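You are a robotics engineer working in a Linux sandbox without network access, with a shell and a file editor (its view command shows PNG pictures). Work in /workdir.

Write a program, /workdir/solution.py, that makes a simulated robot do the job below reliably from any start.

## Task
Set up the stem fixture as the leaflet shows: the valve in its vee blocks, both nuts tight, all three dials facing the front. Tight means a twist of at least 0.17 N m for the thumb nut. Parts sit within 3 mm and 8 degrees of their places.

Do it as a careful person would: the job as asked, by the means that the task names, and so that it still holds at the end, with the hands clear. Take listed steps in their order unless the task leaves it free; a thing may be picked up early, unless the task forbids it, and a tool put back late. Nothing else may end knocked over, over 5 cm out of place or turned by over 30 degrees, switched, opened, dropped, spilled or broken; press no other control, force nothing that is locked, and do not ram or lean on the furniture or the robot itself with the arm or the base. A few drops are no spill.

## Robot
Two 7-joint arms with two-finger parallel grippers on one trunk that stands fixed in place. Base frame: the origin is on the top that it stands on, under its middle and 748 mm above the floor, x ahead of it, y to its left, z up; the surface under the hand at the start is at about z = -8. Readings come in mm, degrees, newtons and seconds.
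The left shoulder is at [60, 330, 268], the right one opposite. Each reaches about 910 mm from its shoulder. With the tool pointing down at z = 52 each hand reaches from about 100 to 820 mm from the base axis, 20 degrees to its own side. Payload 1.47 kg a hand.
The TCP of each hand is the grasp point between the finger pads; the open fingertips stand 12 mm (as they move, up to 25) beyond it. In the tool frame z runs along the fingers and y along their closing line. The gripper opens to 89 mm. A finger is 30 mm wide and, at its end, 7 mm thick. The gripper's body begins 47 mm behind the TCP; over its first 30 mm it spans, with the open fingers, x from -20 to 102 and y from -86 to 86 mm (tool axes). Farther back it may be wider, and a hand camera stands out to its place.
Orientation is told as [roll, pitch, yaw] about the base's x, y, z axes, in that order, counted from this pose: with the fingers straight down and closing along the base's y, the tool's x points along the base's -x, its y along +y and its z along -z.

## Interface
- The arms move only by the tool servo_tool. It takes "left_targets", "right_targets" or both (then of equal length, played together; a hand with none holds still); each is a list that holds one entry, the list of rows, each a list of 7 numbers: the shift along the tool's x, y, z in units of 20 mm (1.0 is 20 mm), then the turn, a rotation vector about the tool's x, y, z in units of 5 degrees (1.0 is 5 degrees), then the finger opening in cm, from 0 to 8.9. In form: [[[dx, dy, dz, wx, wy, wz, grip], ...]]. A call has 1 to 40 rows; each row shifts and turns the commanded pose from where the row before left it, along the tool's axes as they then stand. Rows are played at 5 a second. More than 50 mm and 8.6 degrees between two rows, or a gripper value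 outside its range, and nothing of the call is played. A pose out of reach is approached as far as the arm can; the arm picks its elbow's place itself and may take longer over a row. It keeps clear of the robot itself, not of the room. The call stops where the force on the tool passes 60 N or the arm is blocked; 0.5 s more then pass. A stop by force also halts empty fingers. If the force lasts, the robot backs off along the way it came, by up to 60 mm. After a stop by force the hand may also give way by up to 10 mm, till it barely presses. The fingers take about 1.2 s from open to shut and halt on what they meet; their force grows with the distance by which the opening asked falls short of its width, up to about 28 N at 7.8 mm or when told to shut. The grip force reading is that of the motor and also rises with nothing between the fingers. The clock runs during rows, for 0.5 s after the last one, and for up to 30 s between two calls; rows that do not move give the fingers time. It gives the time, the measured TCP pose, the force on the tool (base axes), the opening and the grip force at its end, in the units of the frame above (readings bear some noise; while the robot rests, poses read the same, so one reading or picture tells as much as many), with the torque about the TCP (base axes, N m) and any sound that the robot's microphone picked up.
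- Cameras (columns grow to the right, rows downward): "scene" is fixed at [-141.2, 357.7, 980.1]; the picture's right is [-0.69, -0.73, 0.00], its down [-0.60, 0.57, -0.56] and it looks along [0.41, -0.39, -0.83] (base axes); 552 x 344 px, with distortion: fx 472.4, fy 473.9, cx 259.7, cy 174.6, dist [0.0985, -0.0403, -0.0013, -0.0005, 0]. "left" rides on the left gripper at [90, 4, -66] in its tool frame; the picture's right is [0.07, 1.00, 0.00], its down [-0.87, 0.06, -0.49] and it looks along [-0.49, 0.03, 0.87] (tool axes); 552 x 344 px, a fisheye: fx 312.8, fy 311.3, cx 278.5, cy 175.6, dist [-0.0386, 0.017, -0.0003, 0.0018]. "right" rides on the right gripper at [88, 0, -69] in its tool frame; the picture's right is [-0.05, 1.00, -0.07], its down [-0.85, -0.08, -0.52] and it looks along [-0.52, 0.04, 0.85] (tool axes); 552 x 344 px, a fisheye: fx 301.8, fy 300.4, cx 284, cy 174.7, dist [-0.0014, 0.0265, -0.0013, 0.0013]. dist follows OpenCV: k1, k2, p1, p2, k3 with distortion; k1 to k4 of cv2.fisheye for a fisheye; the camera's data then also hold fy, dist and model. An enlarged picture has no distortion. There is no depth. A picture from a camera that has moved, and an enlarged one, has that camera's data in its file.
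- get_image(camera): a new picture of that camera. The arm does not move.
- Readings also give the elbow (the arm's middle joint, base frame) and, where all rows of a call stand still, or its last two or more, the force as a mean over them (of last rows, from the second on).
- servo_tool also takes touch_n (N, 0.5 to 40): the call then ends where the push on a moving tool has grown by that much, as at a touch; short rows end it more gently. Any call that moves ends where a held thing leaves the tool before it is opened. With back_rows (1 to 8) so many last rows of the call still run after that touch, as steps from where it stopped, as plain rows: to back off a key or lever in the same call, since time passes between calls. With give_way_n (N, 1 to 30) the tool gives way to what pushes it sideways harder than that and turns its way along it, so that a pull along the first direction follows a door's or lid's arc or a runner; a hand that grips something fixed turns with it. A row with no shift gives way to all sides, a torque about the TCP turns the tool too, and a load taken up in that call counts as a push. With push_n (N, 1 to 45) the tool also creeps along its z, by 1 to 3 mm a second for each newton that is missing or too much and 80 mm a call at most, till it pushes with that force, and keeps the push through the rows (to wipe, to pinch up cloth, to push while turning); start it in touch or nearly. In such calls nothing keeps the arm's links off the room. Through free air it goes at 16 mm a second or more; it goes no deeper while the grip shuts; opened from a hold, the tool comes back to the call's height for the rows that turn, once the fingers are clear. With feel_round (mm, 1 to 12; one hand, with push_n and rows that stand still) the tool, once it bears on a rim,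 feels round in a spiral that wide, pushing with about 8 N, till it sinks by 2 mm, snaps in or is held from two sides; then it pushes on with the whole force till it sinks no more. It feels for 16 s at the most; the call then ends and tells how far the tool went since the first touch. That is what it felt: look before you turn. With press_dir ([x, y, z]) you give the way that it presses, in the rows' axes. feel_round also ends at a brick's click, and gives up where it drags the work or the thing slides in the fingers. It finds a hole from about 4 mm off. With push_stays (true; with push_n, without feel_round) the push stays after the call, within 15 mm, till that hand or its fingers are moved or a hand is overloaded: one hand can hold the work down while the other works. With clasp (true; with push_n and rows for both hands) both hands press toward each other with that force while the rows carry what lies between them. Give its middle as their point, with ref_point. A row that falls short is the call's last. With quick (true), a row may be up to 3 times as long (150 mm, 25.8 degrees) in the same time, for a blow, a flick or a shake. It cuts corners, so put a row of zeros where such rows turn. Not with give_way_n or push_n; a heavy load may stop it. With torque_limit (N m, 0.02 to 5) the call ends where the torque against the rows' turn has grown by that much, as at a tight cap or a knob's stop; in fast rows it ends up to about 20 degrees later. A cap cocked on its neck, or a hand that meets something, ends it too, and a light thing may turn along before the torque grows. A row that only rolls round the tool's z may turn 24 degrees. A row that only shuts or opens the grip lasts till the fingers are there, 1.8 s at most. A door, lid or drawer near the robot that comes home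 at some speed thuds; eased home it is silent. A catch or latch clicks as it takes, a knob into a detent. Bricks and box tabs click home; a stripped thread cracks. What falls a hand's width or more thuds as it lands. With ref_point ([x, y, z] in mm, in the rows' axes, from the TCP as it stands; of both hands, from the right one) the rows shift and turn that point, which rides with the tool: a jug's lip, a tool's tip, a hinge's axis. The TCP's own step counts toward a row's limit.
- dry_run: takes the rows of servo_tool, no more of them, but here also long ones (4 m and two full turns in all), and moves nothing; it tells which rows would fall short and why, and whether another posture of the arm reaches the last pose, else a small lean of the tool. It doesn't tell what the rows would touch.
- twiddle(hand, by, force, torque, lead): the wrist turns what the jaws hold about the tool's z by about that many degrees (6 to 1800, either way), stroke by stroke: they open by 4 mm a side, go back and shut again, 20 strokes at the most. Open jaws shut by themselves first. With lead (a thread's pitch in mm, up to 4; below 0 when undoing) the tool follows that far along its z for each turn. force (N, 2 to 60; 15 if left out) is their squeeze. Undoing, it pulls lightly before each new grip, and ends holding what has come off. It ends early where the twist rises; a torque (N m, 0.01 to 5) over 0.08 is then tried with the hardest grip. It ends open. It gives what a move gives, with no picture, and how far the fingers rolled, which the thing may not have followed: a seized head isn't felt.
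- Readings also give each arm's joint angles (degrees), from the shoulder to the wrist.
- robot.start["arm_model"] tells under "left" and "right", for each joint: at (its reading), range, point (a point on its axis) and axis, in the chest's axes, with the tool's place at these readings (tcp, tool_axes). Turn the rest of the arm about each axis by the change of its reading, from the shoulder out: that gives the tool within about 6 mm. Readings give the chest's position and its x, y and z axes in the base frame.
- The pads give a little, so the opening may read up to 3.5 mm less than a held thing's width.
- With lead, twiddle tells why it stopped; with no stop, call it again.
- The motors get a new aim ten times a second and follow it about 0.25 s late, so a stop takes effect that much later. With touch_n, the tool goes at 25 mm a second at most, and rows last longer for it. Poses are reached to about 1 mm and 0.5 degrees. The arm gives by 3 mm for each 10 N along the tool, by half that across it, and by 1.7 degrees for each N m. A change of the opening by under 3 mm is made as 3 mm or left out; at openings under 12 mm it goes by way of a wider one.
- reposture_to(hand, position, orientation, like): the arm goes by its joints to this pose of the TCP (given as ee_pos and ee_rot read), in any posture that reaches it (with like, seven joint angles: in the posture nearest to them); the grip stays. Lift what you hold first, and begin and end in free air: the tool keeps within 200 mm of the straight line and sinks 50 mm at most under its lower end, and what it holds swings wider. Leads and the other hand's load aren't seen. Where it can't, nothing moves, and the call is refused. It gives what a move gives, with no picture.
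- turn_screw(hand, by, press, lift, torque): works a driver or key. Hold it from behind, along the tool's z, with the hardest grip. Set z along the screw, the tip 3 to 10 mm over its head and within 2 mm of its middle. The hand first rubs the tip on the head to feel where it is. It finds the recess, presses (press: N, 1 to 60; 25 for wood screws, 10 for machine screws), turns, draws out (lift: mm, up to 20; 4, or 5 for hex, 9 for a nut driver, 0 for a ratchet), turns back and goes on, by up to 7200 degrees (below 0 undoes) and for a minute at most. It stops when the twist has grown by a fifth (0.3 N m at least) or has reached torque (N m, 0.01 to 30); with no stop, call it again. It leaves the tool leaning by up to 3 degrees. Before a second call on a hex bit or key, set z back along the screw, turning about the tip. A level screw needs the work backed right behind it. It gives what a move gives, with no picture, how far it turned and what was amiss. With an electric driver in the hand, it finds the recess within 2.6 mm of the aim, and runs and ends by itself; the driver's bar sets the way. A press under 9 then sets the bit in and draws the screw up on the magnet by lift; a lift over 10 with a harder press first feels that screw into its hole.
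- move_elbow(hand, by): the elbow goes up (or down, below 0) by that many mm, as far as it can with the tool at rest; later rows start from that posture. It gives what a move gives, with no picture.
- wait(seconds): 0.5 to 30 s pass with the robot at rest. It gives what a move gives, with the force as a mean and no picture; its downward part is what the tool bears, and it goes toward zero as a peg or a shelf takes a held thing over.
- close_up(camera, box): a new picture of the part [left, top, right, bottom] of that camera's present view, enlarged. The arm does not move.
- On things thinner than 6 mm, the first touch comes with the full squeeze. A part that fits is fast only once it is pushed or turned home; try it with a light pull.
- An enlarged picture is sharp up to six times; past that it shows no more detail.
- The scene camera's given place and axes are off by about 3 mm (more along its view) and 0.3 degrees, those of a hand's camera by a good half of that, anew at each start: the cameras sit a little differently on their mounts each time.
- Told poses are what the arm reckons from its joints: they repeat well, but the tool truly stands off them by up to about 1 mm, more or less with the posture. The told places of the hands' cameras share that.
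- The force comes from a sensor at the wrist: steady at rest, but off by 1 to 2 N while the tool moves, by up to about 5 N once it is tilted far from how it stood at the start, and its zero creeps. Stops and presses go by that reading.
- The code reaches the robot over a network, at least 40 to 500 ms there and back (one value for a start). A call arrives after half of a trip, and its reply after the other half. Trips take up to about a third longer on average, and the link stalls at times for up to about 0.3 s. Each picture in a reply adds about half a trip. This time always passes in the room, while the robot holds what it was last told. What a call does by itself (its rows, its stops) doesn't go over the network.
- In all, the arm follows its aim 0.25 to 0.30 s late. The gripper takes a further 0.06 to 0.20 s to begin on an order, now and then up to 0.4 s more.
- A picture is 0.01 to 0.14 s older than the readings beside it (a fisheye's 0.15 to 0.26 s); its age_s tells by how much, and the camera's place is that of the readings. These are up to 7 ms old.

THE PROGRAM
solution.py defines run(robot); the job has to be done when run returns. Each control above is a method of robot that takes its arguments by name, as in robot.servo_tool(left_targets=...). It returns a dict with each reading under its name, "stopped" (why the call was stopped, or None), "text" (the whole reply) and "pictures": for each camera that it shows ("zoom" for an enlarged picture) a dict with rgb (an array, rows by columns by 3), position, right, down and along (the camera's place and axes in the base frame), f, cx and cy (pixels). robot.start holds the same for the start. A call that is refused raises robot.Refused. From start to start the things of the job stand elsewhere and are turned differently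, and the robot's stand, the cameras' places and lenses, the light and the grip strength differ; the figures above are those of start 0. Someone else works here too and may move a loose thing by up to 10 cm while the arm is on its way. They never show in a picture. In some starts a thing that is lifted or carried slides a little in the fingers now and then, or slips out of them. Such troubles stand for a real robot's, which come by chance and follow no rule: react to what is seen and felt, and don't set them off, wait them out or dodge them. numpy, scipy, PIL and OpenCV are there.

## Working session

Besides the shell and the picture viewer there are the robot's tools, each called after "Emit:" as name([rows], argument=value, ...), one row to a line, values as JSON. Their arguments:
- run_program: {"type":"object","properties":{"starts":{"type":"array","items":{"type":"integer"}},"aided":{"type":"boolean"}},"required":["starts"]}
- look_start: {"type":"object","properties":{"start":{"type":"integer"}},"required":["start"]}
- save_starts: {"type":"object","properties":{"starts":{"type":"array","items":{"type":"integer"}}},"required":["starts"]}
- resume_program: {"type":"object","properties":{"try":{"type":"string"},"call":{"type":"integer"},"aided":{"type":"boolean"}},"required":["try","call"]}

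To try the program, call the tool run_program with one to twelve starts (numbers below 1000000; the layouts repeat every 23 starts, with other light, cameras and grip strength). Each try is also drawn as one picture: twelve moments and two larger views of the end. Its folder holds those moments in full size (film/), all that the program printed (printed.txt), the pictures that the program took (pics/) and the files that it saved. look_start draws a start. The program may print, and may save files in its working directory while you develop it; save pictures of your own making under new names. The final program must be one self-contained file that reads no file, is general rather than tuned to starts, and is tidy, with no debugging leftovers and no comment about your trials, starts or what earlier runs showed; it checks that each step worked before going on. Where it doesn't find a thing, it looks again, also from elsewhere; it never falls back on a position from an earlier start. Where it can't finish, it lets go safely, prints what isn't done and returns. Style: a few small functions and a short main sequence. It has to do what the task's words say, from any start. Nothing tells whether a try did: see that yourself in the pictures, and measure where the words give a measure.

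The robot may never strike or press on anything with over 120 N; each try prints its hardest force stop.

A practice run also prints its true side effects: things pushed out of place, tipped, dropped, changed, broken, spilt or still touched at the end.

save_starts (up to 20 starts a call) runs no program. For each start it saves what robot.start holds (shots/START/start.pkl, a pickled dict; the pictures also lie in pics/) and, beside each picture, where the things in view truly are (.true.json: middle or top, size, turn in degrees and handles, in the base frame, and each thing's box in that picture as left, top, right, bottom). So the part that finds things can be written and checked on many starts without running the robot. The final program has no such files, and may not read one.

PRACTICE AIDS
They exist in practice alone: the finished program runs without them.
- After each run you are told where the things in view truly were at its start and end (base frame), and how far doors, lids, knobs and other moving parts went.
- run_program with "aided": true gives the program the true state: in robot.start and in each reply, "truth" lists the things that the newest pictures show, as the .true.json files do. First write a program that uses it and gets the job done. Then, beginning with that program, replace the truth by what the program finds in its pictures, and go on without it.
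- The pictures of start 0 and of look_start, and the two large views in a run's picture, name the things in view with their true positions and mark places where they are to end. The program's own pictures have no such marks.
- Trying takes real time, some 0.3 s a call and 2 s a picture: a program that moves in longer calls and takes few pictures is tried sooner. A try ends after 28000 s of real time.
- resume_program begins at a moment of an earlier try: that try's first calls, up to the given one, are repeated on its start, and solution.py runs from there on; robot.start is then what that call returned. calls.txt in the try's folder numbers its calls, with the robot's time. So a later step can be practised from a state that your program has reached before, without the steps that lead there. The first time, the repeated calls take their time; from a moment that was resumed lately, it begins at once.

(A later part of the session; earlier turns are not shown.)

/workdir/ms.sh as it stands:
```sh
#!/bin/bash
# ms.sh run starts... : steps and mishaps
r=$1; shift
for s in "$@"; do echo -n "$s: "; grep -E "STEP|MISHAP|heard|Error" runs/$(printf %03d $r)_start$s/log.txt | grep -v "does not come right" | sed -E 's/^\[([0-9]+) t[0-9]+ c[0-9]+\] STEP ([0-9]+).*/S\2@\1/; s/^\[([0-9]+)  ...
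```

Emit:
run_program(starts=[34,57,25,26,29,31,33,36,38,39], aided=true)

```text
start 34: the program ran to its end; ended at 1898 s after 875 calls; force stops 0; side effects: none; picture: runs/023_start34/film.png
truly, at the start (base frame, mm): vee block middle [485.0, -132.0, 13.0], turned -24.0 degrees; end stop middle [243.0, -145.0, 16.0], turned 146.0 degrees; spacer pillar middle [476.0, 58.0, 22.0], turned -149.0 degrees; vee block middle [350.0, -47.0, 13.0], turned 5.0 degrees; end stop middle [357.0, -103.0, 16.0], turned -13.0 degrees; spacer pillar middle [570.0, 30.0, 22.0], turned 145.0 degrees; gauge bridge middle [289.0, 150.0, 3.0], turned -17.0 degrees; setting valve middle [885.0, -76.0, 24.0], turned -22.0 degrees; gauge bush middle [711.0, 40.0, 6.0], turned -160.0 degrees; dial gauge middle [622.0, -128.0, 6.0], turned -135.0 degrees; gauge bush middle [870.0, -208.0, 6.0], turned -74.0 degrees; dial gauge middle [880.0, 131.0, 6.0], turned 136.0 degrees; gauge bush middle [696.0, -148.0, 6.0], turned -3.0 degrees; dial gauge middle [668.0, 82.0, 10.0], turned -78.0 degrees; thumb nut middle [293.0, 41.0, 4.0], turned -145.0 degrees; thumb nut middle [219.0, -47.0, 4.0], turned 7.0 degrees
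truly, at the end (base frame, mm): vee block middle [536.0, -34.0, 31.0], turned -4.0 degrees; end stop middle [501.0, -31.0, 34.0], turned -97.0 degrees; spacer pillar middle [476.0, -29.0, 40.0], turned 164.0 degrees; vee block middle [621.0, -40.0, 31.0], turned -4.0 degrees; end stop middle [646.0, -41.0, 34.0], turned -62.0 degrees; spacer pillar middle [682.0, -44.0, 40.0], turned 171.0 degrees; gauge bridge middle [578.0, -37.0, 70.0], turned -4.0 degrees; setting valve middle [573.0, -37.0, 43.0], turned -94.0 degrees; gauge bush middle [536.0, -34.0, 75.0], turned -140.0 degrees; dial gauge middle [536.0, -34.0, 89.0], turned -4.0 degrees; gauge bush middle [621.0, -39.0, 75.0], turned -26.0 degrees; dial gauge middle [621.0, -39.0, 89.0], turned -4.0 degrees; gauge bush middle [579.0, -37.0, 75.0], turned -10.0 degrees; dial gauge middle [578.0, -37.0, 89.0], turned -4.0 degrees; thumb nut middle [475.0, -30.0, 83.0], turned -162.0 degrees; thumb nut middle [682.0, -44.0, 83.0], turned -70.0 degrees
cpu 156 wall 1792 pics 126 MB 299

start 57: the program ran to its end; ended at 263 s after 164 calls; force stops 0; side effects: none; picture: runs/023_start57/film.png
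truly, at the start (base frame, mm): vee block middle [485.0, -132.0, 13.0], turned -24.0 degrees; end stop middle [243.0, -145.0, 16.0], turned 146.0 degrees; spacer pillar middle [476.0, 58.0, 22.0], turned -149.0 degrees; vee block middle [350.0, -47.0, 13.0], turned 5.0 degrees; end stop middle [357.0, -103.0, 16.0], turned -13.0 degrees; spacer pillar middle [570.0, 30.0, 22.0], turned 145.0 degrees; gauge bridge middle [289.0, 150.0, 3.0], turned -17.0 degrees; setting valve middle [885.0, -76.0, 24.0], turned -17.0 degrees; gauge bush middle [711.0, 40.0, 6.0], turned -160.0 degrees; dial gauge middle [611.0, -133.0, 6.0], turned -125.0 degrees; gauge bush middle [870.0, -208.0, 6.0], turned -74.0 degrees; dial gauge middle [901.0, 154.0, 6.0], turned 102.0 degrees; gauge bush middle [696.0, -148.0, 6.0], turned -3.0 degrees; dial gauge middle [671.0, 50.0, 6.0], turned -164.0 degrees; thumb nut middle [293.0, 41.0, 4.0], turned -145.0 degrees; thumb nut middle [219.0, -47.0, 4.0], turned 7.0 degrees
truly, at the end (base frame, mm): vee block middle [485.0, -132.0, 13.0], turned -24.0 degrees; end stop middle [243.0, -145.0, 16.0], turned 146.0 degrees; spacer pillar middle [476.0, 58.0, 22.0], turned -149.0 degrees; vee block middle [350.0, -47.0, 13.0], turned 5.0 degrees; end stop middle [357.0, -103.0, 16.0], turned -13.0 degrees; spacer pillar middle [570.0, 30.0, 22.0], turned 145.0 degrees; gauge bridge middle [289.0, 150.0, 3.0], turned -17.0 degrees; setting valve middle [885.0, -76.0, 24.0], turned -17.0 degrees; gauge bush middle [711.0, 40.0, 6.0], turned -160.0 degrees; dial gauge middle [611.0, -133.0, 6.0], turned -125.0 degrees; gauge bush middle [870.0, -208.0, 6.0], turned -74.0 degrees; dial gauge middle [901.0, 154.0, 6.0], turned 102.0 degrees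; gauge bush middle [696.0, -148.0, 6.0], turned -3.0 degrees; dial gauge middle [671.0, 50.0, 6.0], turned -164.0 degrees; thumb nut middle [293.0, 41.0, 4.0], turned -145.0 degrees; thumb nut middle [219.0, -47.0, 4.0], turned 7.0 degrees
Not done: vee block, vee block, end stop, end stop, valve, pillar, pillar, bridge, nut, nut, bush, bush, bush, dial, dial, dial, dial, dial (the arm fell short).
cpu 45 wall 263 pics 49 MB 194

start 25: the program ran to its end; ended at 1600 s after 729 calls; force stops 0; side effects: none; picture: runs/023_start25/film.png
truly, at the start (base frame, mm): vee block middle [265.0, 102.0, 15.0], turned -81.0 degrees; end stop middle [443.0, -39.0, 17.0], turned 149.0 degrees; spacer pillar middle [353.0, 192.0, 24.0], turned -114.0 degrees; vee block middle [390.0, -44.0, 15.0], turned -34.0 degrees; end stop middle [162.0, 152.0, 17.0], turned 76.0 degrees; spacer pillar middle [133.0, 95.0, 24.0], turned -84.0 degrees; gauge bridge middle [482.0, 352.0, 4.0], turned 124.0 degrees; setting valve middle [233.0, -424.0, 27.0], turned -111.0 degrees; gauge bush middle [473.0, 13.0, 8.0], turned 29.0 degrees; dial gauge middle [443.0, -119.0, 7.0], turned -105.0 degrees; gauge bush middle [466.0, -435.0, 8.0], turned -170.0 degrees; dial gauge middle [439.0, -338.0, 7.0], turned 175.0 degrees; gauge bush middle [339.0, -322.0, 16.0], turned -98.0 degrees; dial gauge middle [418.0, -224.0, 7.0], turned -127.0 degrees; thumb nut middle [234.0, 194.0, 5.0], turned -94.0 degrees; thumb nut middle [454.0, 140.0, 5.0], turned 59.0 degrees
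truly, at the end (base frame, mm): vee block middle [313.0, -61.0, 34.0], turned -90.0 degrees; end stop middle [313.0, -23.0, 37.0], turned -162.0 degrees; spacer pillar middle [313.0, 3.0, 44.0], turned -145.0 degrees; vee block middle [312.0, -151.0, 34.0], turned 90.0 degrees; end stop middle [312.0, -178.0, 37.0], turned 45.0 degrees; spacer pillar middle [312.0, -217.0, 44.0], turned -53.0 degrees; gauge bridge middle [313.0, -106.0, 76.0], turned 89.0 degrees; setting valve middle [313.0, -102.0, 47.0], turned 0.0 degrees; gauge bush middle [314.0, -61.0, 81.0], turned 57.0 degrees; dial gauge middle [313.0, -106.0, 96.0], turned -90.0 degrees; gauge bush middle [314.0, -106.0, 81.0], turned -101.0 degrees; dial gauge middle [313.0, -61.0, 96.0], turned -90.0 degrees; gauge bush middle [313.0, -151.0, 81.0], turned -63.0 degrees; dial gauge middle [312.0, -151.0, 96.0], turned -91.0 degrees; thumb nut middle [311.0, -216.0, 89.0], turned 36.0 degrees; thumb nut middle [313.0, 4.0, 89.0], turned 158.0 degrees
cpu 118 wall 1553 pics 122 MB 278

start 26: the program ran to its end; ended at 2680 s after 1303 calls; force stops 0; side effects: none; picture: runs/023_start26/film.png
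truly, at the start (base frame, mm): vee block middle [179.0, 154.0, 15.0], turned -107.0 degrees; end stop middle [194.0, 266.0, 18.0], turned -97.0 degrees; spacer pillar middle [287.0, 404.0, 24.0], turned 50.0 degrees; vee block middle [471.0, 165.0, 15.0], turned -71.0 degrees; end stop middle [454.0, 234.0, 18.0], turned 8.0 degrees; spacer pillar middle [109.0, 55.0, 24.0], turned -9.0 degrees; gauge bridge middle [494.0, 320.0, 5.0], turned -178.0 degrees; setting valve middle [289.0, -276.0, 27.0], turned -178.0 degrees; gauge bush middle [404.0, -270.0, 16.0], turned 96.0 degrees; dial gauge middle [277.0, -136.0, 8.0], turned 138.0 degrees; gauge bush middle [513.0, -285.0, 8.0], turned -6.0 degrees; dial gauge middle [472.0, -96.0, 8.0], turned 57.0 degrees; gauge bush middle [280.0, -444.0, 8.0], turned 86.0 degrees; dial gauge middle [139.0, -289.0, 13.0], turned -82.0 degrees; thumb nut middle [220.0, 298.0, 6.0], turned -81.0 degrees; thumb nut middle [358.0, 426.0, 6.0], turned 152.0 degrees
truly, at the end (base frame, mm): vee block middle [312.0, -13.0, 34.0], turned -92.0 degrees; end stop middle [311.0, -37.0, 37.0], turned -166.0 degrees; spacer pillar middle [317.0, 135.0, 43.0], turned -26.0 degrees; vee block middle [315.0, 73.0, 34.0], turned -92.0 degrees; end stop middle [316.0, 110.0, 37.0], turned -49.0 degrees; spacer pillar middle [311.0, -74.0, 43.0], turned -72.0 degrees; gauge bridge middle [292.0, 29.0, 73.0], turned 99.0 degrees; setting valve middle [311.0, 34.0, 49.0], turned -94.0 degrees; gauge bush middle [399.0, -23.0, 8.0], turned 12.0 degrees; dial gauge middle [277.0, -136.0, 8.0], turned 138.0 degrees; gauge bush middle [347.0, 43.0, 27.0], turned -154.0 degrees; dial gauge middle [389.0, -175.0, 8.0], turned 71.0 degrees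; dial gauge middle [139.0, -289.0, 13.0], turned -82.0 degrees; thumb nut middle [310.0, -74.0, 86.0], turned -156.0 degrees; thumb nut middle [317.0, 135.0, 86.0], turned 78.0 degrees; gauge board middle [361.0, -290.0, 23.0], turned -94.0 degrees
CUT too many mishaps
cpu 482 wall 2775 pics 306 MB 319

start 29: the program ran to its end; ended at 2122 s after 901 calls; force stops 0; side effects: none; picture: runs/023_start29/film.png
truly, at the start (base frame, mm): vee block middle [248.0, 142.0, 7.0], turned -85.0 degrees; end stop middle [238.0, 41.0, 10.0], turned 57.0 degrees; spacer pillar middle [200.0, 350.0, 16.0], turned -78.0 degrees; vee block middle [244.0, 179.0, 7.0], turned -79.0 degrees; end stop middle [246.0, -109.0, 10.0], turned -165.0 degrees; spacer pillar middle [364.0, 283.0, 16.0], turned -31.0 degrees; gauge bridge middle [408.0, 56.0, -3.0], turned 81.0 degrees; setting valve middle [305.0, -340.0, 19.0], turned -110.0 degrees; gauge bush middle [345.0, -345.0, 8.0], turned -30.0 degrees; dial gauge middle [375.0, -131.0, 0.0], turned 179.0 degrees; gauge bush middle [234.0, -218.0, 1.0], turned -26.0 degrees; dial gauge middle [358.0, -502.0, 0.0], turned -68.0 degrees; gauge bush middle [503.0, -205.0, 1.0], turned -92.0 degrees; dial gauge middle [483.0, -51.0, 0.0], turned -24.0 degrees; thumb nut middle [208.0, 295.0, -2.0], turned -36.0 degrees; thumb nut middle [316.0, 273.0, -2.0], turned 167.0 degrees
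truly, at the end (base frame, mm): vee block middle [297.0, 1.0, 26.0], turned -86.0 degrees; end stop middle [294.0, 37.0, 29.0], turned 90.0 degrees; spacer pillar middle [307.0, -144.0, 35.0], turned -29.0 degrees; vee block middle [303.0, -83.0, 26.0], turned -86.0 degrees; end stop middle [304.0, -107.0, 29.0], turned -72.0 degrees; spacer pillar middle [293.0, 63.0, 35.0], turned -25.0 degrees; gauge bridge middle [299.0, -41.0, 65.0], turned 94.0 degrees; setting valve middle [299.0, -35.0, 38.0], turned -86.0 degrees; gauge bush middle [300.0, -41.0, 69.0], turned 14.0 degrees; dial gauge middle [302.0, -84.0, 84.0], turned -87.0 degrees; gauge bush middle [302.0, -84.0, 69.0], turned -71.0 degrees; dial gauge middle [299.0, -41.0, 84.0], turned -86.0 degrees; gauge bush middle [297.0, 2.0, 69.0], turned -131.0 degrees; dial gauge middle [297.0, 2.0, 84.0], turned -86.0 degrees; thumb nut middle [306.0, -144.0, 77.0], turned 46.0 degrees; thumb nut middle [293.0, 63.0, 77.0], turned -125.0 degrees
cpu 223 wall 1999 pics 153 MB 367

start 31: the program ran to its end; ended at 1802 s after 760 calls; force stops 0; side effects: none; picture: runs/023_start31/film.png
truly, at the start (base frame, mm): vee block middle [217.0, -47.0, 11.0], turned -96.0 degrees; end stop middle [209.0, 223.0, 14.0], turned -177.0 degrees; spacer pillar middle [226.0, 322.0, 20.0], turned 92.0 degrees; vee block middle [194.0, 16.0, 11.0], turned -125.0 degrees; end stop middle [447.0, -180.0, 14.0], turned 50.0 degrees; spacer pillar middle [510.0, 163.0, 20.0], turned 46.0 degrees; gauge bridge middle [476.0, 51.0, 1.0], turned 175.0 degrees; setting valve middle [194.0, -473.0, 23.0], turned -113.0 degrees; gauge bush middle [464.0, -502.0, 4.0], turned -5.0 degrees; dial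 gauge middle [213.0, -350.0, 6.0], turned 51.0 degrees; gauge bush middle [90.0, -231.0, 4.0], turned 82.0 degrees; dial gauge middle [385.0, -327.0, 4.0], turned -98.0 degrees; gauge bush middle [390.0, -230.0, 4.0], turned 171.0 degrees; dial gauge middle [290.0, -533.0, 12.0], turned -154.0 degrees; thumb nut middle [169.0, 152.0, 2.0], turned -104.0 degrees; thumb nut middle [299.0, 185.0, 2.0], turned -102.0 degrees
truly, at the end (base frame, mm): vee block middle [279.0, -210.0, 30.0], turned 85.0 degrees; end stop middle [277.0, -234.0, 33.0], turned 147.0 degrees; spacer pillar middle [273.0, -274.0, 40.0], turned 131.0 degrees; vee block middle [288.0, -122.0, 30.0], turned -95.0 degrees; end stop middle [291.0, -84.0, 33.0], turned 75.0 degrees; spacer pillar middle [294.0, -58.0, 40.0], turned -2.0 degrees; gauge bridge middle [283.0, -166.0, 71.0], turned 84.0 degrees; setting valve middle [284.0, -159.0, 43.0], turned -6.0 degrees; gauge bush middle [288.0, -123.0, 76.0], turned 96.0 degrees; dial gauge middle [278.0, -210.0, 91.0], turned -96.0 degrees; gauge bush middle [279.0, -210.0, 76.0], turned 32.0 degrees; dial gauge middle [288.0, -122.0, 91.0], turned -95.0 degrees; gauge bush middle [284.0, -166.0, 76.0], turned -175.0 degrees; dial gauge middle [283.0, -166.0, 91.0], turned -95.0 degrees; thumb nut middle [273.0, -273.0, 84.0], turned -53.0 degrees; thumb nut middle [293.0, -58.0, 84.0], turned -154.0 degrees
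cpu 129 wall 1748 pics 125 MB 320

start 33: the program ran to its end; ended at 1463 s after 689 calls; force stops 0; side effects: none; picture: runs/023_start33/film.png
truly, at the start (base frame, mm): vee block middle [178.0, 4.0, 10.0], turned -114.0 degrees; end stop middle [447.0, -23.0, 13.0], turned -15.0 degrees; spacer pillar middle [229.0, 231.0, 19.0], turned 136.0 degrees; vee block middle [282.0, 145.0, 10.0], turned -51.0 degrees; end stop middle [44.0, 141.0, 13.0], turned 142.0 degrees; spacer pillar middle [461.0, 77.0, 19.0], turned -63.0 degrees; gauge bridge middle [432.0, 265.0, -1.0], turned -102.0 degrees; setting valve middle [211.0, -477.0, 22.0], turned -116.0 degrees; gauge bush middle [206.0, -164.0, 3.0], turned 171.0 degrees; dial gauge middle [379.0, -504.0, 49.0], turned -80.0 degrees; gauge bush middle [455.0, -488.0, 3.0], turned 111.0 degrees; dial gauge middle [334.0, -132.0, 22.0], turned -59.0 degrees; gauge bush middle [381.0, -213.0, 3.0], turned -102.0 degrees; dial gauge middle [467.0, -464.0, 3.0], turned 63.0 degrees; thumb nut middle [264.0, 180.0, 1.0], turned -29.0 degrees; thumb nut middle [303.0, 198.0, 1.0], turned -57.0 degrees
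truly, at the end (base frame, mm): vee block middle [294.0, -74.0, 29.0], turned -89.0 degrees; end stop middle [293.0, -38.0, 32.0], turned -58.0 degrees; spacer pillar middle [295.0, -227.0, 38.0], turned -132.0 degrees; vee block middle [295.0, -163.0, 29.0], turned -89.0 degrees; end stop middle [295.0, -189.0, 32.0], turned 137.0 degrees; spacer pillar middle [293.0, -10.0, 38.0], turned -47.0 degrees; gauge bridge middle [294.0, -119.0, 70.0], turned 91.0 degrees; setting valve middle [294.0, -114.0, 41.0], turned 1.0 degrees; gauge bush middle [295.0, -163.0, 75.0], turned 97.0 degrees; dial gauge middle [294.0, -119.0, 90.0], turned -89.0 degrees; gauge bush middle [294.0, -75.0, 75.0], turned 27.0 degrees; dial gauge middle [293.0, -76.0, 90.0], turned -89.0 degrees; gauge bush middle [295.0, -119.0, 75.0], turned -63.0 degrees; dial gauge middle [294.0, -163.0, 90.0], turned -89.0 degrees; thumb nut middle [296.0, -226.0, 83.0], turned 58.0 degrees; thumb nut middle [292.0, -11.0, 83.0], turned -40.0 degrees
cpu 120 wall 1447 pics 119 MB 302

start 36: the program ran to its end; ended at 1599 s after 711 calls; force stops 0; side effects: none; picture: runs/023_start36/film.png
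truly, at the start (base frame, mm): vee block middle [229.0, 361.0, 9.0], turned -83.0 degrees; end stop middle [440.0, 205.0, 12.0], turned -1.0 degrees; spacer pillar middle [592.0, 421.0, 19.0], turned -82.0 degrees; vee block middle [404.0, 368.0, 9.0], turned -129.0 degrees; end stop middle [538.0, 465.0, 12.0], turned -129.0 degrees; spacer pillar middle [473.0, 283.0, 19.0], turned -36.0 degrees; gauge bridge middle [102.0, 507.0, -1.0], turned 92.0 degrees; setting valve middle [283.0, -95.0, 21.0], turned -150.0 degrees; gauge bush middle [468.0, 169.0, 3.0], turned 43.0 degrees; dial gauge middle [202.0, -110.0, 4.0], turned 69.0 degrees; gauge bush middle [187.0, 188.0, 3.0], turned 58.0 degrees; dial gauge middle [489.0, 58.0, 2.0], turned -86.0 degrees; gauge bush middle [418.0, -84.0, 10.0], turned 40.0 degrees; dial gauge middle [311.0, -217.0, 10.0], turned 105.0 degrees; thumb nut middle [427.0, 483.0, 0.0], turned -105.0 degrees; thumb nut middle [319.0, 552.0, 0.0], turned -120.0 degrees
truly, at the end (base frame, mm): vee block middle [310.0, 161.0, 28.0], turned 86.0 degrees; end stop middle [320.0, 284.0, 31.0], turned -45.0 degrees; spacer pillar middle [305.0, 99.0, 37.0], turned 123.0 degrees; vee block middle [317.0, 248.0, 28.0], turned 86.0 degrees; end stop middle [308.0, 136.0, 31.0], turned 121.0 degrees; spacer pillar middle [322.0, 311.0, 37.0], turned 50.0 degrees; gauge bridge middle [313.0, 205.0, 68.0], turned -94.0 degrees; setting valve middle [314.0, 210.0, 41.0], turned 176.0 degrees; gauge bush middle [312.0, 205.0, 73.0], turned 41.0 degrees; dial gauge middle [312.0, 205.0, 88.0], turned -95.0 degrees; gauge bush middle [309.0, 162.0, 73.0], turned 41.0 degrees; dial gauge middle [316.0, 248.0, 88.0], turned -94.0 degrees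; gauge bush middle [317.0, 249.0, 73.0], turned 6.0 degrees; dial gauge middle [309.0, 162.0, 88.0], turned -94.0 degrees; thumb nut middle [305.0, 99.0, 81.0], turned 169.0 degrees; thumb nut middle [322.0, 310.0, 81.0], turned 177.0 degrees
cpu 116 wall 1603 pics 121 MB 300

start 38: the program ran to its end; ended at 1438 s after 707 calls; force stops 0; side effects: none; picture: runs/023_start38/film.png
truly, at the start (base frame, mm): vee block middle [240.0, 297.0, 6.0], turned -73.0 degrees; end stop middle [429.0, 212.0, 9.0], turned 13.0 degrees; spacer pillar middle [357.0, 176.0, 15.0], turned 70.0 degrees; vee block middle [304.0, 327.0, 6.0], turned -100.0 degrees; end stop middle [433.0, 325.0, 9.0], turned -149.0 degrees; spacer pillar middle [464.0, 35.0, 15.0], turned -150.0 degrees; gauge bridge middle [417.0, 402.0, -4.0], turned 176.0 degrees; setting valve middle [268.0, -167.0, 17.0], turned -103.0 degrees; gauge bush middle [477.0, -297.0, -1.0], turned 111.0 degrees; dial gauge middle [164.0, 134.0, -1.0], turned 165.0 degrees; gauge bush middle [223.0, 233.0, -1.0], turned 12.0 degrees; dial gauge middle [263.0, -47.0, 2.0], turned 101.0 degrees; gauge bush middle [366.0, -290.0, -1.0], turned -98.0 degrees; dial gauge middle [449.0, 97.0, -1.0], turned 147.0 degrees; thumb nut middle [166.0, 488.0, -3.0], turned -112.0 degrees; thumb nut middle [301.0, 466.0, -3.0], turned 106.0 degrees
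truly, at the end (base frame, mm): vee block middle [288.0, 98.0, 25.0], turned -92.0 degrees; end stop middle [287.0, 73.0, 27.0], turned -64.0 degrees; spacer pillar middle [286.0, 36.0, 33.0], turned -52.0 degrees; vee block middle [291.0, 183.0, 25.0], turned 88.0 degrees; end stop middle [292.0, 219.0, 27.0], turned 136.0 degrees; spacer pillar middle [293.0, 245.0, 33.0], turned -174.0 degrees; gauge bridge middle [289.0, 142.0, 64.0], turned 88.0 degrees; setting valve middle [290.0, 146.0, 36.0], turned -57.0 degrees; gauge bush middle [290.0, 184.0, 68.0], turned -176.0 degrees; dial gauge middle [287.0, 98.0, 83.0], turned -92.0 degrees; gauge bush middle [288.0, 98.0, 68.0], turned 115.0 degrees; dial gauge middle [290.0, 184.0, 83.0], turned -92.0 degrees; gauge bush middle [289.0, 141.0, 68.0], turned -43.0 degrees; dial gauge middle [289.0, 141.0, 83.0], turned -92.0 degrees; thumb nut middle [286.0, 37.0, 76.0], turned -86.0 degrees; thumb nut middle [292.0, 245.0, 76.0], turned -172.0 degrees
cpu 127 wall 1477 pics 116 MB 280

start 39: the program ran to its end; ended at 1567 s after 760 calls; force stops 0; side effects: none; picture: runs/023_start39/film.png
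truly, at the start (base frame, mm): vee block middle [272.0, 375.0, 12.0], turned -59.0 degrees; end stop middle [372.0, 288.0, 15.0], turned -29.0 degrees; spacer pillar middle [325.0, 371.0, 22.0], turned 48.0 degrees; vee block middle [286.0, 670.0, 12.0], turned 143.0 degrees; end stop middle [370.0, 220.0, 15.0], turned 179.0 degrees; spacer pillar middle [464.0, 307.0, 22.0], turned -51.0 degrees; gauge bridge middle [394.0, 443.0, 1.0], turned -94.0 degrees; setting valve middle [247.0, -82.0, 24.0], turned -83.0 degrees; gauge bush middle [536.0, -139.0, 5.0], turned -118.0 degrees; dial gauge middle [427.0, 48.0, 5.0], turned -11.0 degrees; gauge bush middle [598.0, -89.0, 5.0], turned -121.0 degrees; dial gauge middle [481.0, 124.0, 5.0], turned 0.0 degrees; gauge bush middle [350.0, -236.0, 5.0], turned -28.0 degrees; dial gauge middle [169.0, 78.0, 5.0], turned -39.0 degrees; thumb nut middle [170.0, 582.0, 3.0], turned -114.0 degrees; thumb nut middle [275.0, 548.0, 3.0], turned -123.0 degrees
truly, at the end (base frame, mm): vee block middle [301.0, 164.0, 32.0], turned 89.0 degrees; end stop middle [303.0, 293.0, 35.0], turned -106.0 degrees; spacer pillar middle [305.0, 322.0, 42.0], turned 77.0 degrees; vee block middle [303.0, 256.0, 32.0], turned -91.0 degrees; end stop middle [301.0, 137.0, 35.0], turned 104.0 degrees; spacer pillar middle [301.0, 97.0, 42.0], turned -136.0 degrees; gauge bridge middle [303.0, 209.0, 74.0], turned 89.0 degrees; setting valve middle [302.0, 215.0, 45.0], turned 180.0 degrees; gauge bush middle [304.0, 255.0, 79.0], turned -135.0 degrees; dial gauge middle [302.0, 163.0, 95.0], turned -91.0 degrees; gauge bush middle [302.0, 163.0, 79.0], turned -84.0 degrees; dial gauge middle [303.0, 209.0, 95.0], turned -91.0 degrees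; gauge bush middle [303.0, 209.0, 79.0], turned 4.0 degrees; dial gauge middle [303.0, 254.0, 95.0], turned -91.0 degrees; thumb nut middle [304.0, 321.0, 88.0], turned -134.0 degrees; thumb nut middle [300.0, 98.0, 88.0], turned -174.0 degrees
cpu 147 wall 1568 pics 132 MB 196
```

```bash
cd /workdir && wc -l src/*.py && ./ms.sh 23 57 26 | cut -c1-260 | head -80
```

```text
  199 src/a_geom.py
  129 src/b_kit.py
  135 src/c_vision.py
  202 src/d_find.py
  270 src/e_arm.py
  111 src/f_bench.py
  206 src/g_survey.py
  155 src/h_plan.py
  225 src/i_carry.py
  187 src/j_job.py
 1819 total
57: [162 arm fell short] [164 left arm cannot get out of the way] 
26: S0@125 [133 vee block is not where it was] S1@162 S2@184 S3@206 S4@228 S5@261 S6@285 S7@307 S8@342 S9@380 S10@432 [462 bush does not sit at its place] [705 bush does not sit at its place] [726 bush is not where it was] [756 bush is not where it was] [811 b
```

```bash
cd /workdir && cat src/g_survey.py src/j_job.py
```

```text
# ---------------------------------------------------------------- getting to know the bench

SURE, GOOD, LIKELY, DOUBTFUL = .62, .5, .42, .3


def find_plate(bench):
    """Looks down with both hands, from farther forward if need be; gives the pictures that show the plate."""
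    shape, relief = shape_of('plate', 1.02), Relief(bench.things, 200)
    for ahead, lean in ((380, 16), (480, 24), (320, 5)):
        views = []
        for hand in sorted(bench.hands, key=lambda h: h.outward * h.pose[1, 3]):
            lookout = shift(ahead, 210 * hand.outward, 420) @ turn(90 * hand.outward * Z) @ DOWN @ turn(lean * Y)
            bench.travel(hand, lookout, relief)
        for hand in bench.hands:
            views.append(bench.picture(hand, apply(hand.pose, [-60, 0, 400]), 400))
        score, pose = find_large(shape, [p for view in views for p in tone_spots(shape, view, bench.floor)], views)
        if score > .3:
            bench.things.append(Thing('plate', shape, pose, True))
            return views
    raise Mishap('the plate is not to be seen')


def find_leaflet(bench, views):
    """Notes the leaflet beside the plate, and the wall behind it, as things to keep clear of."""
    frames = np.vstack([bench.plate.pose @ side @ turn(-24 * Z) @ spins(65, 48.75) for side in spins(2)])
    _, length, pose = paper_edge(frames, views)
    if length < 120:
        raise Mishap('the leaflet is not to be seen')
    leaflet = Thing('large leaflet', shape_of('leaflet', max(1.3, 2.4 - length / 400)), pose, True)
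    bench.things += [leaflet, Thing('wall', shape_of('wall', 1.), pose, True)]
    bench.share_room()
    for x in (-200, 200):
        with suppress(Mishap):
            views = views + [bench.look(apply(pose, [x, 0, 0]), 240, 480, unit(Z - .4 * pose[:3, 1]))]
    _, length, leaflet.pose = paper_edge(frames, views)
    leaflet.name, leaflet.shape = 'leaflet', shape_of('leaflet', max(length, 800 - length) / 400)
    bench.named('wall')[0].pose = leaflet.pose
    bench.share_room()


def pictures_round_plate(bench, hand):
    """Pictures from low over the plate, with the hand turned another way for each."""
    bench.make_room(hand)
    relief, views = bench.relief(), []
    for x, roll in ((-80, 90), (80, 90), (0, 0), (0, -90)):
        spot = apply(bench.plate.pose, [x, 0, PLATE_TOP])
        heading = bearing(spot - hand.shoulder) - roll * hand.outward + 180
        if bench.travel(hand, shift(*spot + 115 * Z) @ turn(heading * Z) @ DOWN, relief):
            views.append(bench.picture(hand, spot + 25 * hand.pose[:3, 0], 115))
    return views


def fit_plate(pose, scale, views, hands, reaches):
    """Fits the plate's pose and size and each camera's error together; gives (match, pose, scale, errors)."""
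    shape, sides = shape_of('plate', scale), [hand.side for hand in hands]

    def pose_in(x, view):
        error, offset = np.split(x[5:].reshape(2, 9)[sides.index(view.side)], [6])
        placed = shift(*offset) @ pose @ nudge([*x[:3], 0, 0, x[3]]) @ np.diag([1 + x[4]] * 3 + [1])
        return view.pose @ inv(nudge(error)) @ inv(view.pose) @ placed

    x = adjust(shape, pose_in, [6, 6, 6, 2, .03] + 2 * [1.5, 1.5, 2, .15, .15, .15, .7, .7, .01], views, reaches)
    score = np.mean([match(shape, pose_in(x, view), [view]) for view in views])
    return score, pose @ nudge([*x[:3], 0, 0, x[3]]), round(scale * (1 + x[4]), 3), x[5:].reshape(2, 9)


def measure_plate(bench):
    """Settles which side is the plate's front, the size of the kit, the table's height and the cameras' errors."""
    views = [view for hand in bench.hands for view in pictures_round_plate(bench, hand)]
    if not views:
        raise Mishap('the plate is out of reach')
    coarse = [view.halved() for view in views]
    _, pose, scale, _ = best_of(fit_plate(bench.plate.pose, scale, coarse, bench.hands, (8, 6, 4, 3, 2, 2))
                                for scale in (.98, 1.02, 1.06))
    _, pose, bench.scale, errors = best_of(fit_plate(pose @ spin, scale, views, bench.hands, (8, 6, 4, 3, 2, 2))
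                                           for spin in spins(2))
    bench.plate.pose, bench.plate.shape, bench.floor = pose, shape_of('plate', bench.scale), pose[2, 3]
    for hand, error in zip(bench.hands, errors):
        hand.mount_error = nudge(error)


def touch_plate(bench):
    """Feels the plate's height with each hand, and shifts the camera's place to agree with it."""
    spots = bench.plate.pose @ np.array([shift(x, y, PLATE_TOP * bench.scale) for x, y, _ in
                                         box([0, -20, 20, -60, 60, -90, 90], [0, -32, 32], [0])])
    poses, gaps = np.vstack([spot @ spins(4) @ DOWN @ shift(0, 0, -fingertip(0)) for spot in spots]), []
    for hand in sorted(bench.hands, key=lambda h: h.parked):
        relief = bench.relief()
        pose = poses[(relief.crowding(shift(0, 0, 5) @ poses, hand.skin(0, 0)) + hand.strain(poses)).argmin()]
        bench.make_room(hand)
        if bench.travel(hand, shift(0, 0, 100) @ pose, relief):
            hand.grip(0)
            if hand.move(shift(0, 0, 7) @ pose, touch_n=6) and not hand.rise(-14, 1, touch_n=3):
                hand.settle()
                gaps.append(hand.pose[2, 3] - pose[2, 3])
                hand.mount_error = inv(hand.mount) @ shift(0, 0, -gaps[-1]) @ hand.mount @ hand.mount_error
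            hand.rise(100)
    lift = np.mean(gaps or [0])
    bench.floor += lift
    for thing in bench.named(*SUPPORTS, *COUNTS):
        thing.pose = shift(0, 0, lift) @ thing.pose


def level_at(bench, point):
    """The spot on the table, tray or plate that lies under a point."""
    tops = [apply(thing.pose, thing.shape.solids[0])[:, 2].max() for thing in bench.named(*SUPPORTS)
            if (abs(apply(inv(thing.pose), point)[:2]) < thing.shape.solids[0].max(0)[:2]).all()]
    return np.r_[point[:2], max(tops, default=bench.floor)]


def find_tray(bench, views):
    shape = shape_of('tray', bench.scale)
    points = [point for view in views for point in tone_spots(shape, view, bench.floor)]
    for point in points + list(apply(bench.plate.pose, box([320, -320], [20], [0]))):
        with suppress(Mishap):
            view = bench.look(point, 240, 450)
            score, pose = find_large(shape, tone_spots(shape, view, bench.floor), [view], spreads=ON_LEVEL)
            if score > .35:
                bench.things.append(Thing('tray', shape, pose, True))
                return


def note_long(bench, hand, view):
    """Adds the bridge and the valve to the known things, if they are new and the view shows them."""
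    for name, turns, slack in (('bridge', spins(45, 180), 105), ('valve', spins(60) @ ON_SIDE, 20)):
        shape = shape_of(name, bench.scale)
        for point in tone_spots(shape, view, bench.floor):
            if bench.lacks(name) and in_open(view, [point])[0] and view.shows(np.array([point]))[0]:
                score, pose = find_large(shape, [level_at(bench, point)], [view], turns, slack, freedom(name, turns[0]))
                if score > .25:
                    close = bench.picture(hand, pose[:3, 3], shape.radius + 30)
                    score, pose = track(shape, pose, [close], freedom(name, pose), 25)
                if score > LIKELY and score - bench.doubt(name, pose) > LIKELY - .08:
                    bench.things.append(Thing(name, shape, pose))


def note_small(bench, view, point, least):
    """Adds the small part that a view shows at a point, if it matches well enough; gives the match.

    A dial's many edges are seldom matched by chance. Among like matches, a usual way to lie is preferred.
    """
    found, view = [(0, 0, None, None)], view.without(bench.things, 1)
    for handy, name in product((True, False), SMALL):
        if best_of(found)[0] < SURE or (handy and name != 'dial'):
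            score, pose = find_small(name, shape_of(name, bench.scale), level_at(bench, point), view, handy)
            if score:
                score = score * (1.25 if name == 'dial' else 1) - bench.doubt(name, pose)
                found.append((score - .07 * (not handy), score, pose, name))
    _, score, pose, name = best_of(found)
    if score > least:
        shape, sight = shape_of(name, bench.scale), pose[:3, 3] - view.eye
        gap = apply(pose, shape.corners)[:, 2].min() - level_at(bench, pose[:3, 3])[2]
        bench.things.append(Thing(name, shape, shift(*-gap * sight / sight[2]) @ pose))
    return score


def inspect(bench, point, tried):
    """Looks at the bench about a point, enlarges all that is not known, and goes up to what stays doubtful."""
    hand = bench.aim(point, 430)
    view, doubtful = bench.picture(hand, point, 240), []
    note_long(bench, hand, view)
    for _ in range(16):
        spots = [spot for spot in busy_spots(view.without(bench.things, 3), bench.floor)
                 if in_work_area(bench, spot, 100) and all(norm(spot - old) > 14 for old in tried)]
        if not spots:
            break
        tried.append(spots[0])
        if DOUBTFUL < note_small(bench, bench.picture(hand, spots[0], 72), spots[0], GOOD) <= GOOD:
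            doubtful.append(spots[0])
    for spot in doubtful:
        with suppress(Mishap):
            note_small(bench, bench.look(spot, 72, 250), spot, LIKELY)
    return view


def in_work_area(bench, points, margin):
    return (abs(apply(inv(bench.plate.pose), points)[..., :2]) < [520 + margin, 260 + margin]).all(-1) & (points[..., 0] > 0)


def search(bench, names, near):
    """Looks over the bench, beginning near a point, till all things of these names are known."""
    for margin in (0, 100):
        spots = box(range(20, 1000, 40), range(-900, 901, 40), [bench.floor])
        spots = spots[in_work_area(bench, spots, margin)]
        for thing in bench.named('robot', 'leaflet', 'wall'):
            spots = spots[thing.shape.outside(apply(inv(thing.pose), spots + 20 * Z)) > 0]
        point, tried = near, []
        while len(spots) and any(map(bench.lacks, names)):
            with suppress(Mishap):
                view = inspect(bench, point, tried)
                spots = spots[~(view.shows(spots) & in_open(view, spots))]
            spots = spots[norm(spots - point, axis=1) > 70]
            if len(spots):
                worth = (norm(spots - spots[:, None], axis=2) < 190) @ np.exp(-norm(spots - point, axis=1) / 500)
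                point = spots[worth.argmax()]


def find_again(bench, name):
    """Looks for what has just been lost, and from new places for a part of that name if none is at hand."""
    while bench.lost:
        part = bench.lost.pop()
        search(bench, [part.name], level_at(bench, part.middle))
    if not bench.loose(name):
        search(bench, [name], level_at(bench, bench.plate.middle + bench.random.uniform(-120, 120, 3)))


# ---------------------------------------------------------------- the job

# The leaflet's steps: a part, and where its middle belongs along the plate and over the table.
STEPS = ([('vee block', x, PLATE_TOP + 15.8) for x in VEE_PINS] + [('end stop', x, PLATE_TOP + 18.65) for x in STOP_PINS]
         + [('valve', np.mean(STOP_PINS), PLATE_TOP + 27.4)] + [('pillar', x, PLATE_TOP + 24.85) for x in STUDS]
         + [('bridge', 0, BRIDGE_TOP - 5.7)] + [('nut', x, BRIDGE_TOP + 7.15) for x in STUDS]
         + [('bush', x, BRIDGE_TOP - 1.7) for x in GAUGE_HOLES] + [('dial', x, BRIDGE_TOP + 30.6) for x in GAUGE_HOLES])
RECHECKS = STEPS[-3:-1]  # the dials that a later one may have brushed
THREAD, PITCH, TIGHTENING = 7.2, 1.15, .25  # a nut's way along the thread, its way in one turn, its twist in N m
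ATTEMPTS = 20


def seat_of(bench, name, x, z):
    return bench.plate.pose @ shift(x * bench.scale, 0, z * bench.scale) @ turn(-90 * Y * (name == 'valve'))


def lay_aside(bench, part):
    """Lays a part, or else a neighbour that hems it in, on a clear spot; failing that, shoves it."""
    for other in sorted(bench.loose(), key=lambda thing: norm(thing.middle - part.middle))[:3]:
        if norm(other.middle - part.middle) < other.shape.radius + 70:
            views = examine(bench, other)
            plan = rehearsed(bench, plan_aside, other)
            if plan.hand:
                carry(bench, plan, views)
                return confirm(bench, other, [portrait(bench, plan.hand, other)])
    plan = rehearsed(bench, plan_shove, part)
    if plan.hand:
        return shove(bench, plan)
    bench.forget(part)
    raise Mishap(f'the {part.name} cannot be gripped')


def lies_on_plate(bench, part):
    corners = apply(inv(bench.plate.pose) @ part.pose, part.shape.corners)
    return (abs(corners[:, :2]) < bench.plate.shape.corners.max(0)[:2] - 3).all(1).any()


def will_be_hemmed_in(bench, part):
    """Whether the finished fixture would keep the fingers from a part."""
    later = copy(bench)
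    later.things = [thing for thing in bench.things if thing.fixed]
    later.things += [Thing(step[0], shape_of(step[0], bench.scale), seat_of(bench, *step)) for step in STEPS]
    return norm(part.middle - bench.plate.middle) < 230 and not plan_aside(later, part).hand


def check_seat(bench, part, least_views=1):
    """Makes sure, if need be from more sides, that a part sits at its place, and sees which way a dial faces."""
    views, goal, dial = [], part.pose, part.name == 'dial'
    hand = min(bench.hands, key=lambda h: distance(h.pose, goal))
    for side in (0, -.8, .8):
        if side or distance(hand.pose, goal) > 130:
            hand = bench.aim(part.middle, 230, unit(Z + side * bench.plate.pose[:3, 1]))
        views.append(portrait(bench, hand, part))
        score, pose = best_of(refine(part.shape, start, views, (1, 1, 3, 3, 3, 8), known=True)
                              for start in goal @ spins(12 if dial else 1))
        part.fixed = score > .35 and distance(pose, goal) < 2.5 + dial and angle(pose[:3, 2], goal[:3, 2]) < 6
        if part.fixed and len(views) >= least_views:
            part.pose = goal @ turn(bearing((inv(goal) @ pose)[:, 0]) * Z * dial)
            return
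    score, part.pose = best_of(refine(part.shape, shift(0, 0, height) @ goal @ flip, views, FREE, known=True)
                               for height, flip in [(0, UPSIDE_DOWN), *product(range(0, 60, 4), [SAME])])
    if score < .35:
        bench.forget(part)
    raise Mishap(f'the {part.name} does not sit at its place')


def take_again(bench, part, degrees=0):
    """Grips a part on the fixture so that it can be turned about its own axis."""
    plan = rehearsed(bench, plan_turn, part, degrees)
    if not plan.hand:
        raise Mishap(f'the {part.name} cannot be gripped')
    hover_over(bench, plan)
    grasp(plan)
    return plan


def screw_down(bench, nut, seat):
    """Turns a nut till it has withstood the tightening twist twice; tells whether it has, down on the bridge."""
    plan, stalls = take_again(bench, nut), 0
    hand = plan.hand
    for _ in range(8):
        lead = PITCH if hand.pose[2, 3] - plan.pick[2, 3] > seat[2, 3] - nut.pose[2, 3] + 1 else .05
        hand.read(hand.robot.twiddle(hand=hand.side, by=1080, lead=lead, torque=TIGHTENING))
        stalls = stalls + 1 if 'rose to the torque' in hand.reply['text'] else 0
        if stalls == 2:
            break
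    let_go(plan)
    nut.pose = seat
    check_seat(bench, nut)
    return stalls == 2


def face_front(bench, dial, seat):
    """Tells whether a dial in its bush is seen to face the front, and else turns it that way."""
    check_seat(bench, dial, 2)
    off = np.clip(bearing((inv(dial.pose) @ seat)[:, 0]), -120, 120)
    if abs(off) > 3:
        plan = take_again(bench, dial, off)
        plan.hand.move(plan.place)
        let_go(plan)
        dial.pose = plan.goal
    return abs(off) <= 3


def better_laid_aside(bench, part, goals, costs):
    """Whether a part gets to a goal more easily if it is set down and taken anew on the way."""
    direct = plan_move(bench, part, goals, costs).cost
    aside = plan_aside(bench, part) if direct > 5 else Plan()
    return aside.hand and aside.cost + plan_move(bench, Thing(part.name, part.shape, aside.goal), goals, costs).cost < direct - 1


def bring(bench, name, seat):
    """One move toward having a part of that name at its seat; gives the part once it is there."""
    find_again(bench, name)
    strays = [part for part in bench.loose()
              if lies_on_plate(bench, part) or (name == 'bridge' and will_be_hemmed_in(bench, part))]
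    if strays and [part.name for part in strays] != [name]:
        return lay_aside(bench, max(strays, key=lambda part: part.middle[2]))
    if not bench.loose(name):
        raise Mishap(f'no {name} is to be found')
    goals = seat @ (spins(24) if name == 'dial' else symmetries(name))
    costs = (name == 'dial') * 2 * np.sqrt(angle(goals[:, :3, 0], seat[:3, 0]) / 180)
    part = min(strays or bench.loose(name), key=lambda p: plan_move(bench, p, goals, costs).cost)
    if better_laid_aside(bench, part, goals, costs):
        return lay_aside(bench, part)
    views = examine(bench, part)
    plan = rehearsed(bench, plan_move, part, goals, costs)
    if not plan.hand:
        return lay_aside(bench, part)
    carry(bench, plan, views, bench.named('bridge')[0] if name in ('bush', 'dial') else bench.plate)
    check_seat(bench, part)
    return part


def set_dial(bench, seat):
    """One move toward having a dial in a bush and facing the front; tells whether it does."""
    for dial in bench.named('dial'):
        if dial.fixed and distance(dial.pose, seat) < 5:
            return face_front(bench, dial, seat)
    bring(bench, 'dial', seat)
    return False


def persist(step, *arguments):
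    """Repeats a step till it gives a result, also after mishaps."""
    trouble = 'it does not come right'
    for _ in range(ATTEMPTS):
        try:
            if result := step(*arguments):
                return result
        except Mishap as mishap:
            trouble = str(mishap)
    raise Mishap(trouble)


def fit(bench, name, x, z):
    """Does one of the leaflet's steps."""
    seat = seat_of(bench, name, x, z)
    if name == 'dial':
        persist(set_dial, bench, seat)
    elif name == 'nut':
        persist(screw_down, bench, persist(bring, bench, name, seat @ shift(0, 0, THREAD)), seat)
    else:
        persist(bring, bench, name, seat)


def survey(bench):
    views = find_plate(bench)
    find_leaflet(bench, views)
    measure_plate(bench)
    find_tray(bench, views)
    search(bench, COUNTS, bench.plate.middle)
    touch_plate(bench)


def run(robot):
    bench, to_do = Bench(robot), STEPS + RECHECKS
    try:
        survey(bench)
        while to_do:
            fit(bench, *to_do[0])
            to_do.pop(0)
    except Mishap as mishap:
        print(f'Not done: {", ".join(name for name, _, _ in to_do)} ({mishap}).')
    for hand in bench.hands:
        with suppress(Mishap):
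            bench.park(hand)
```

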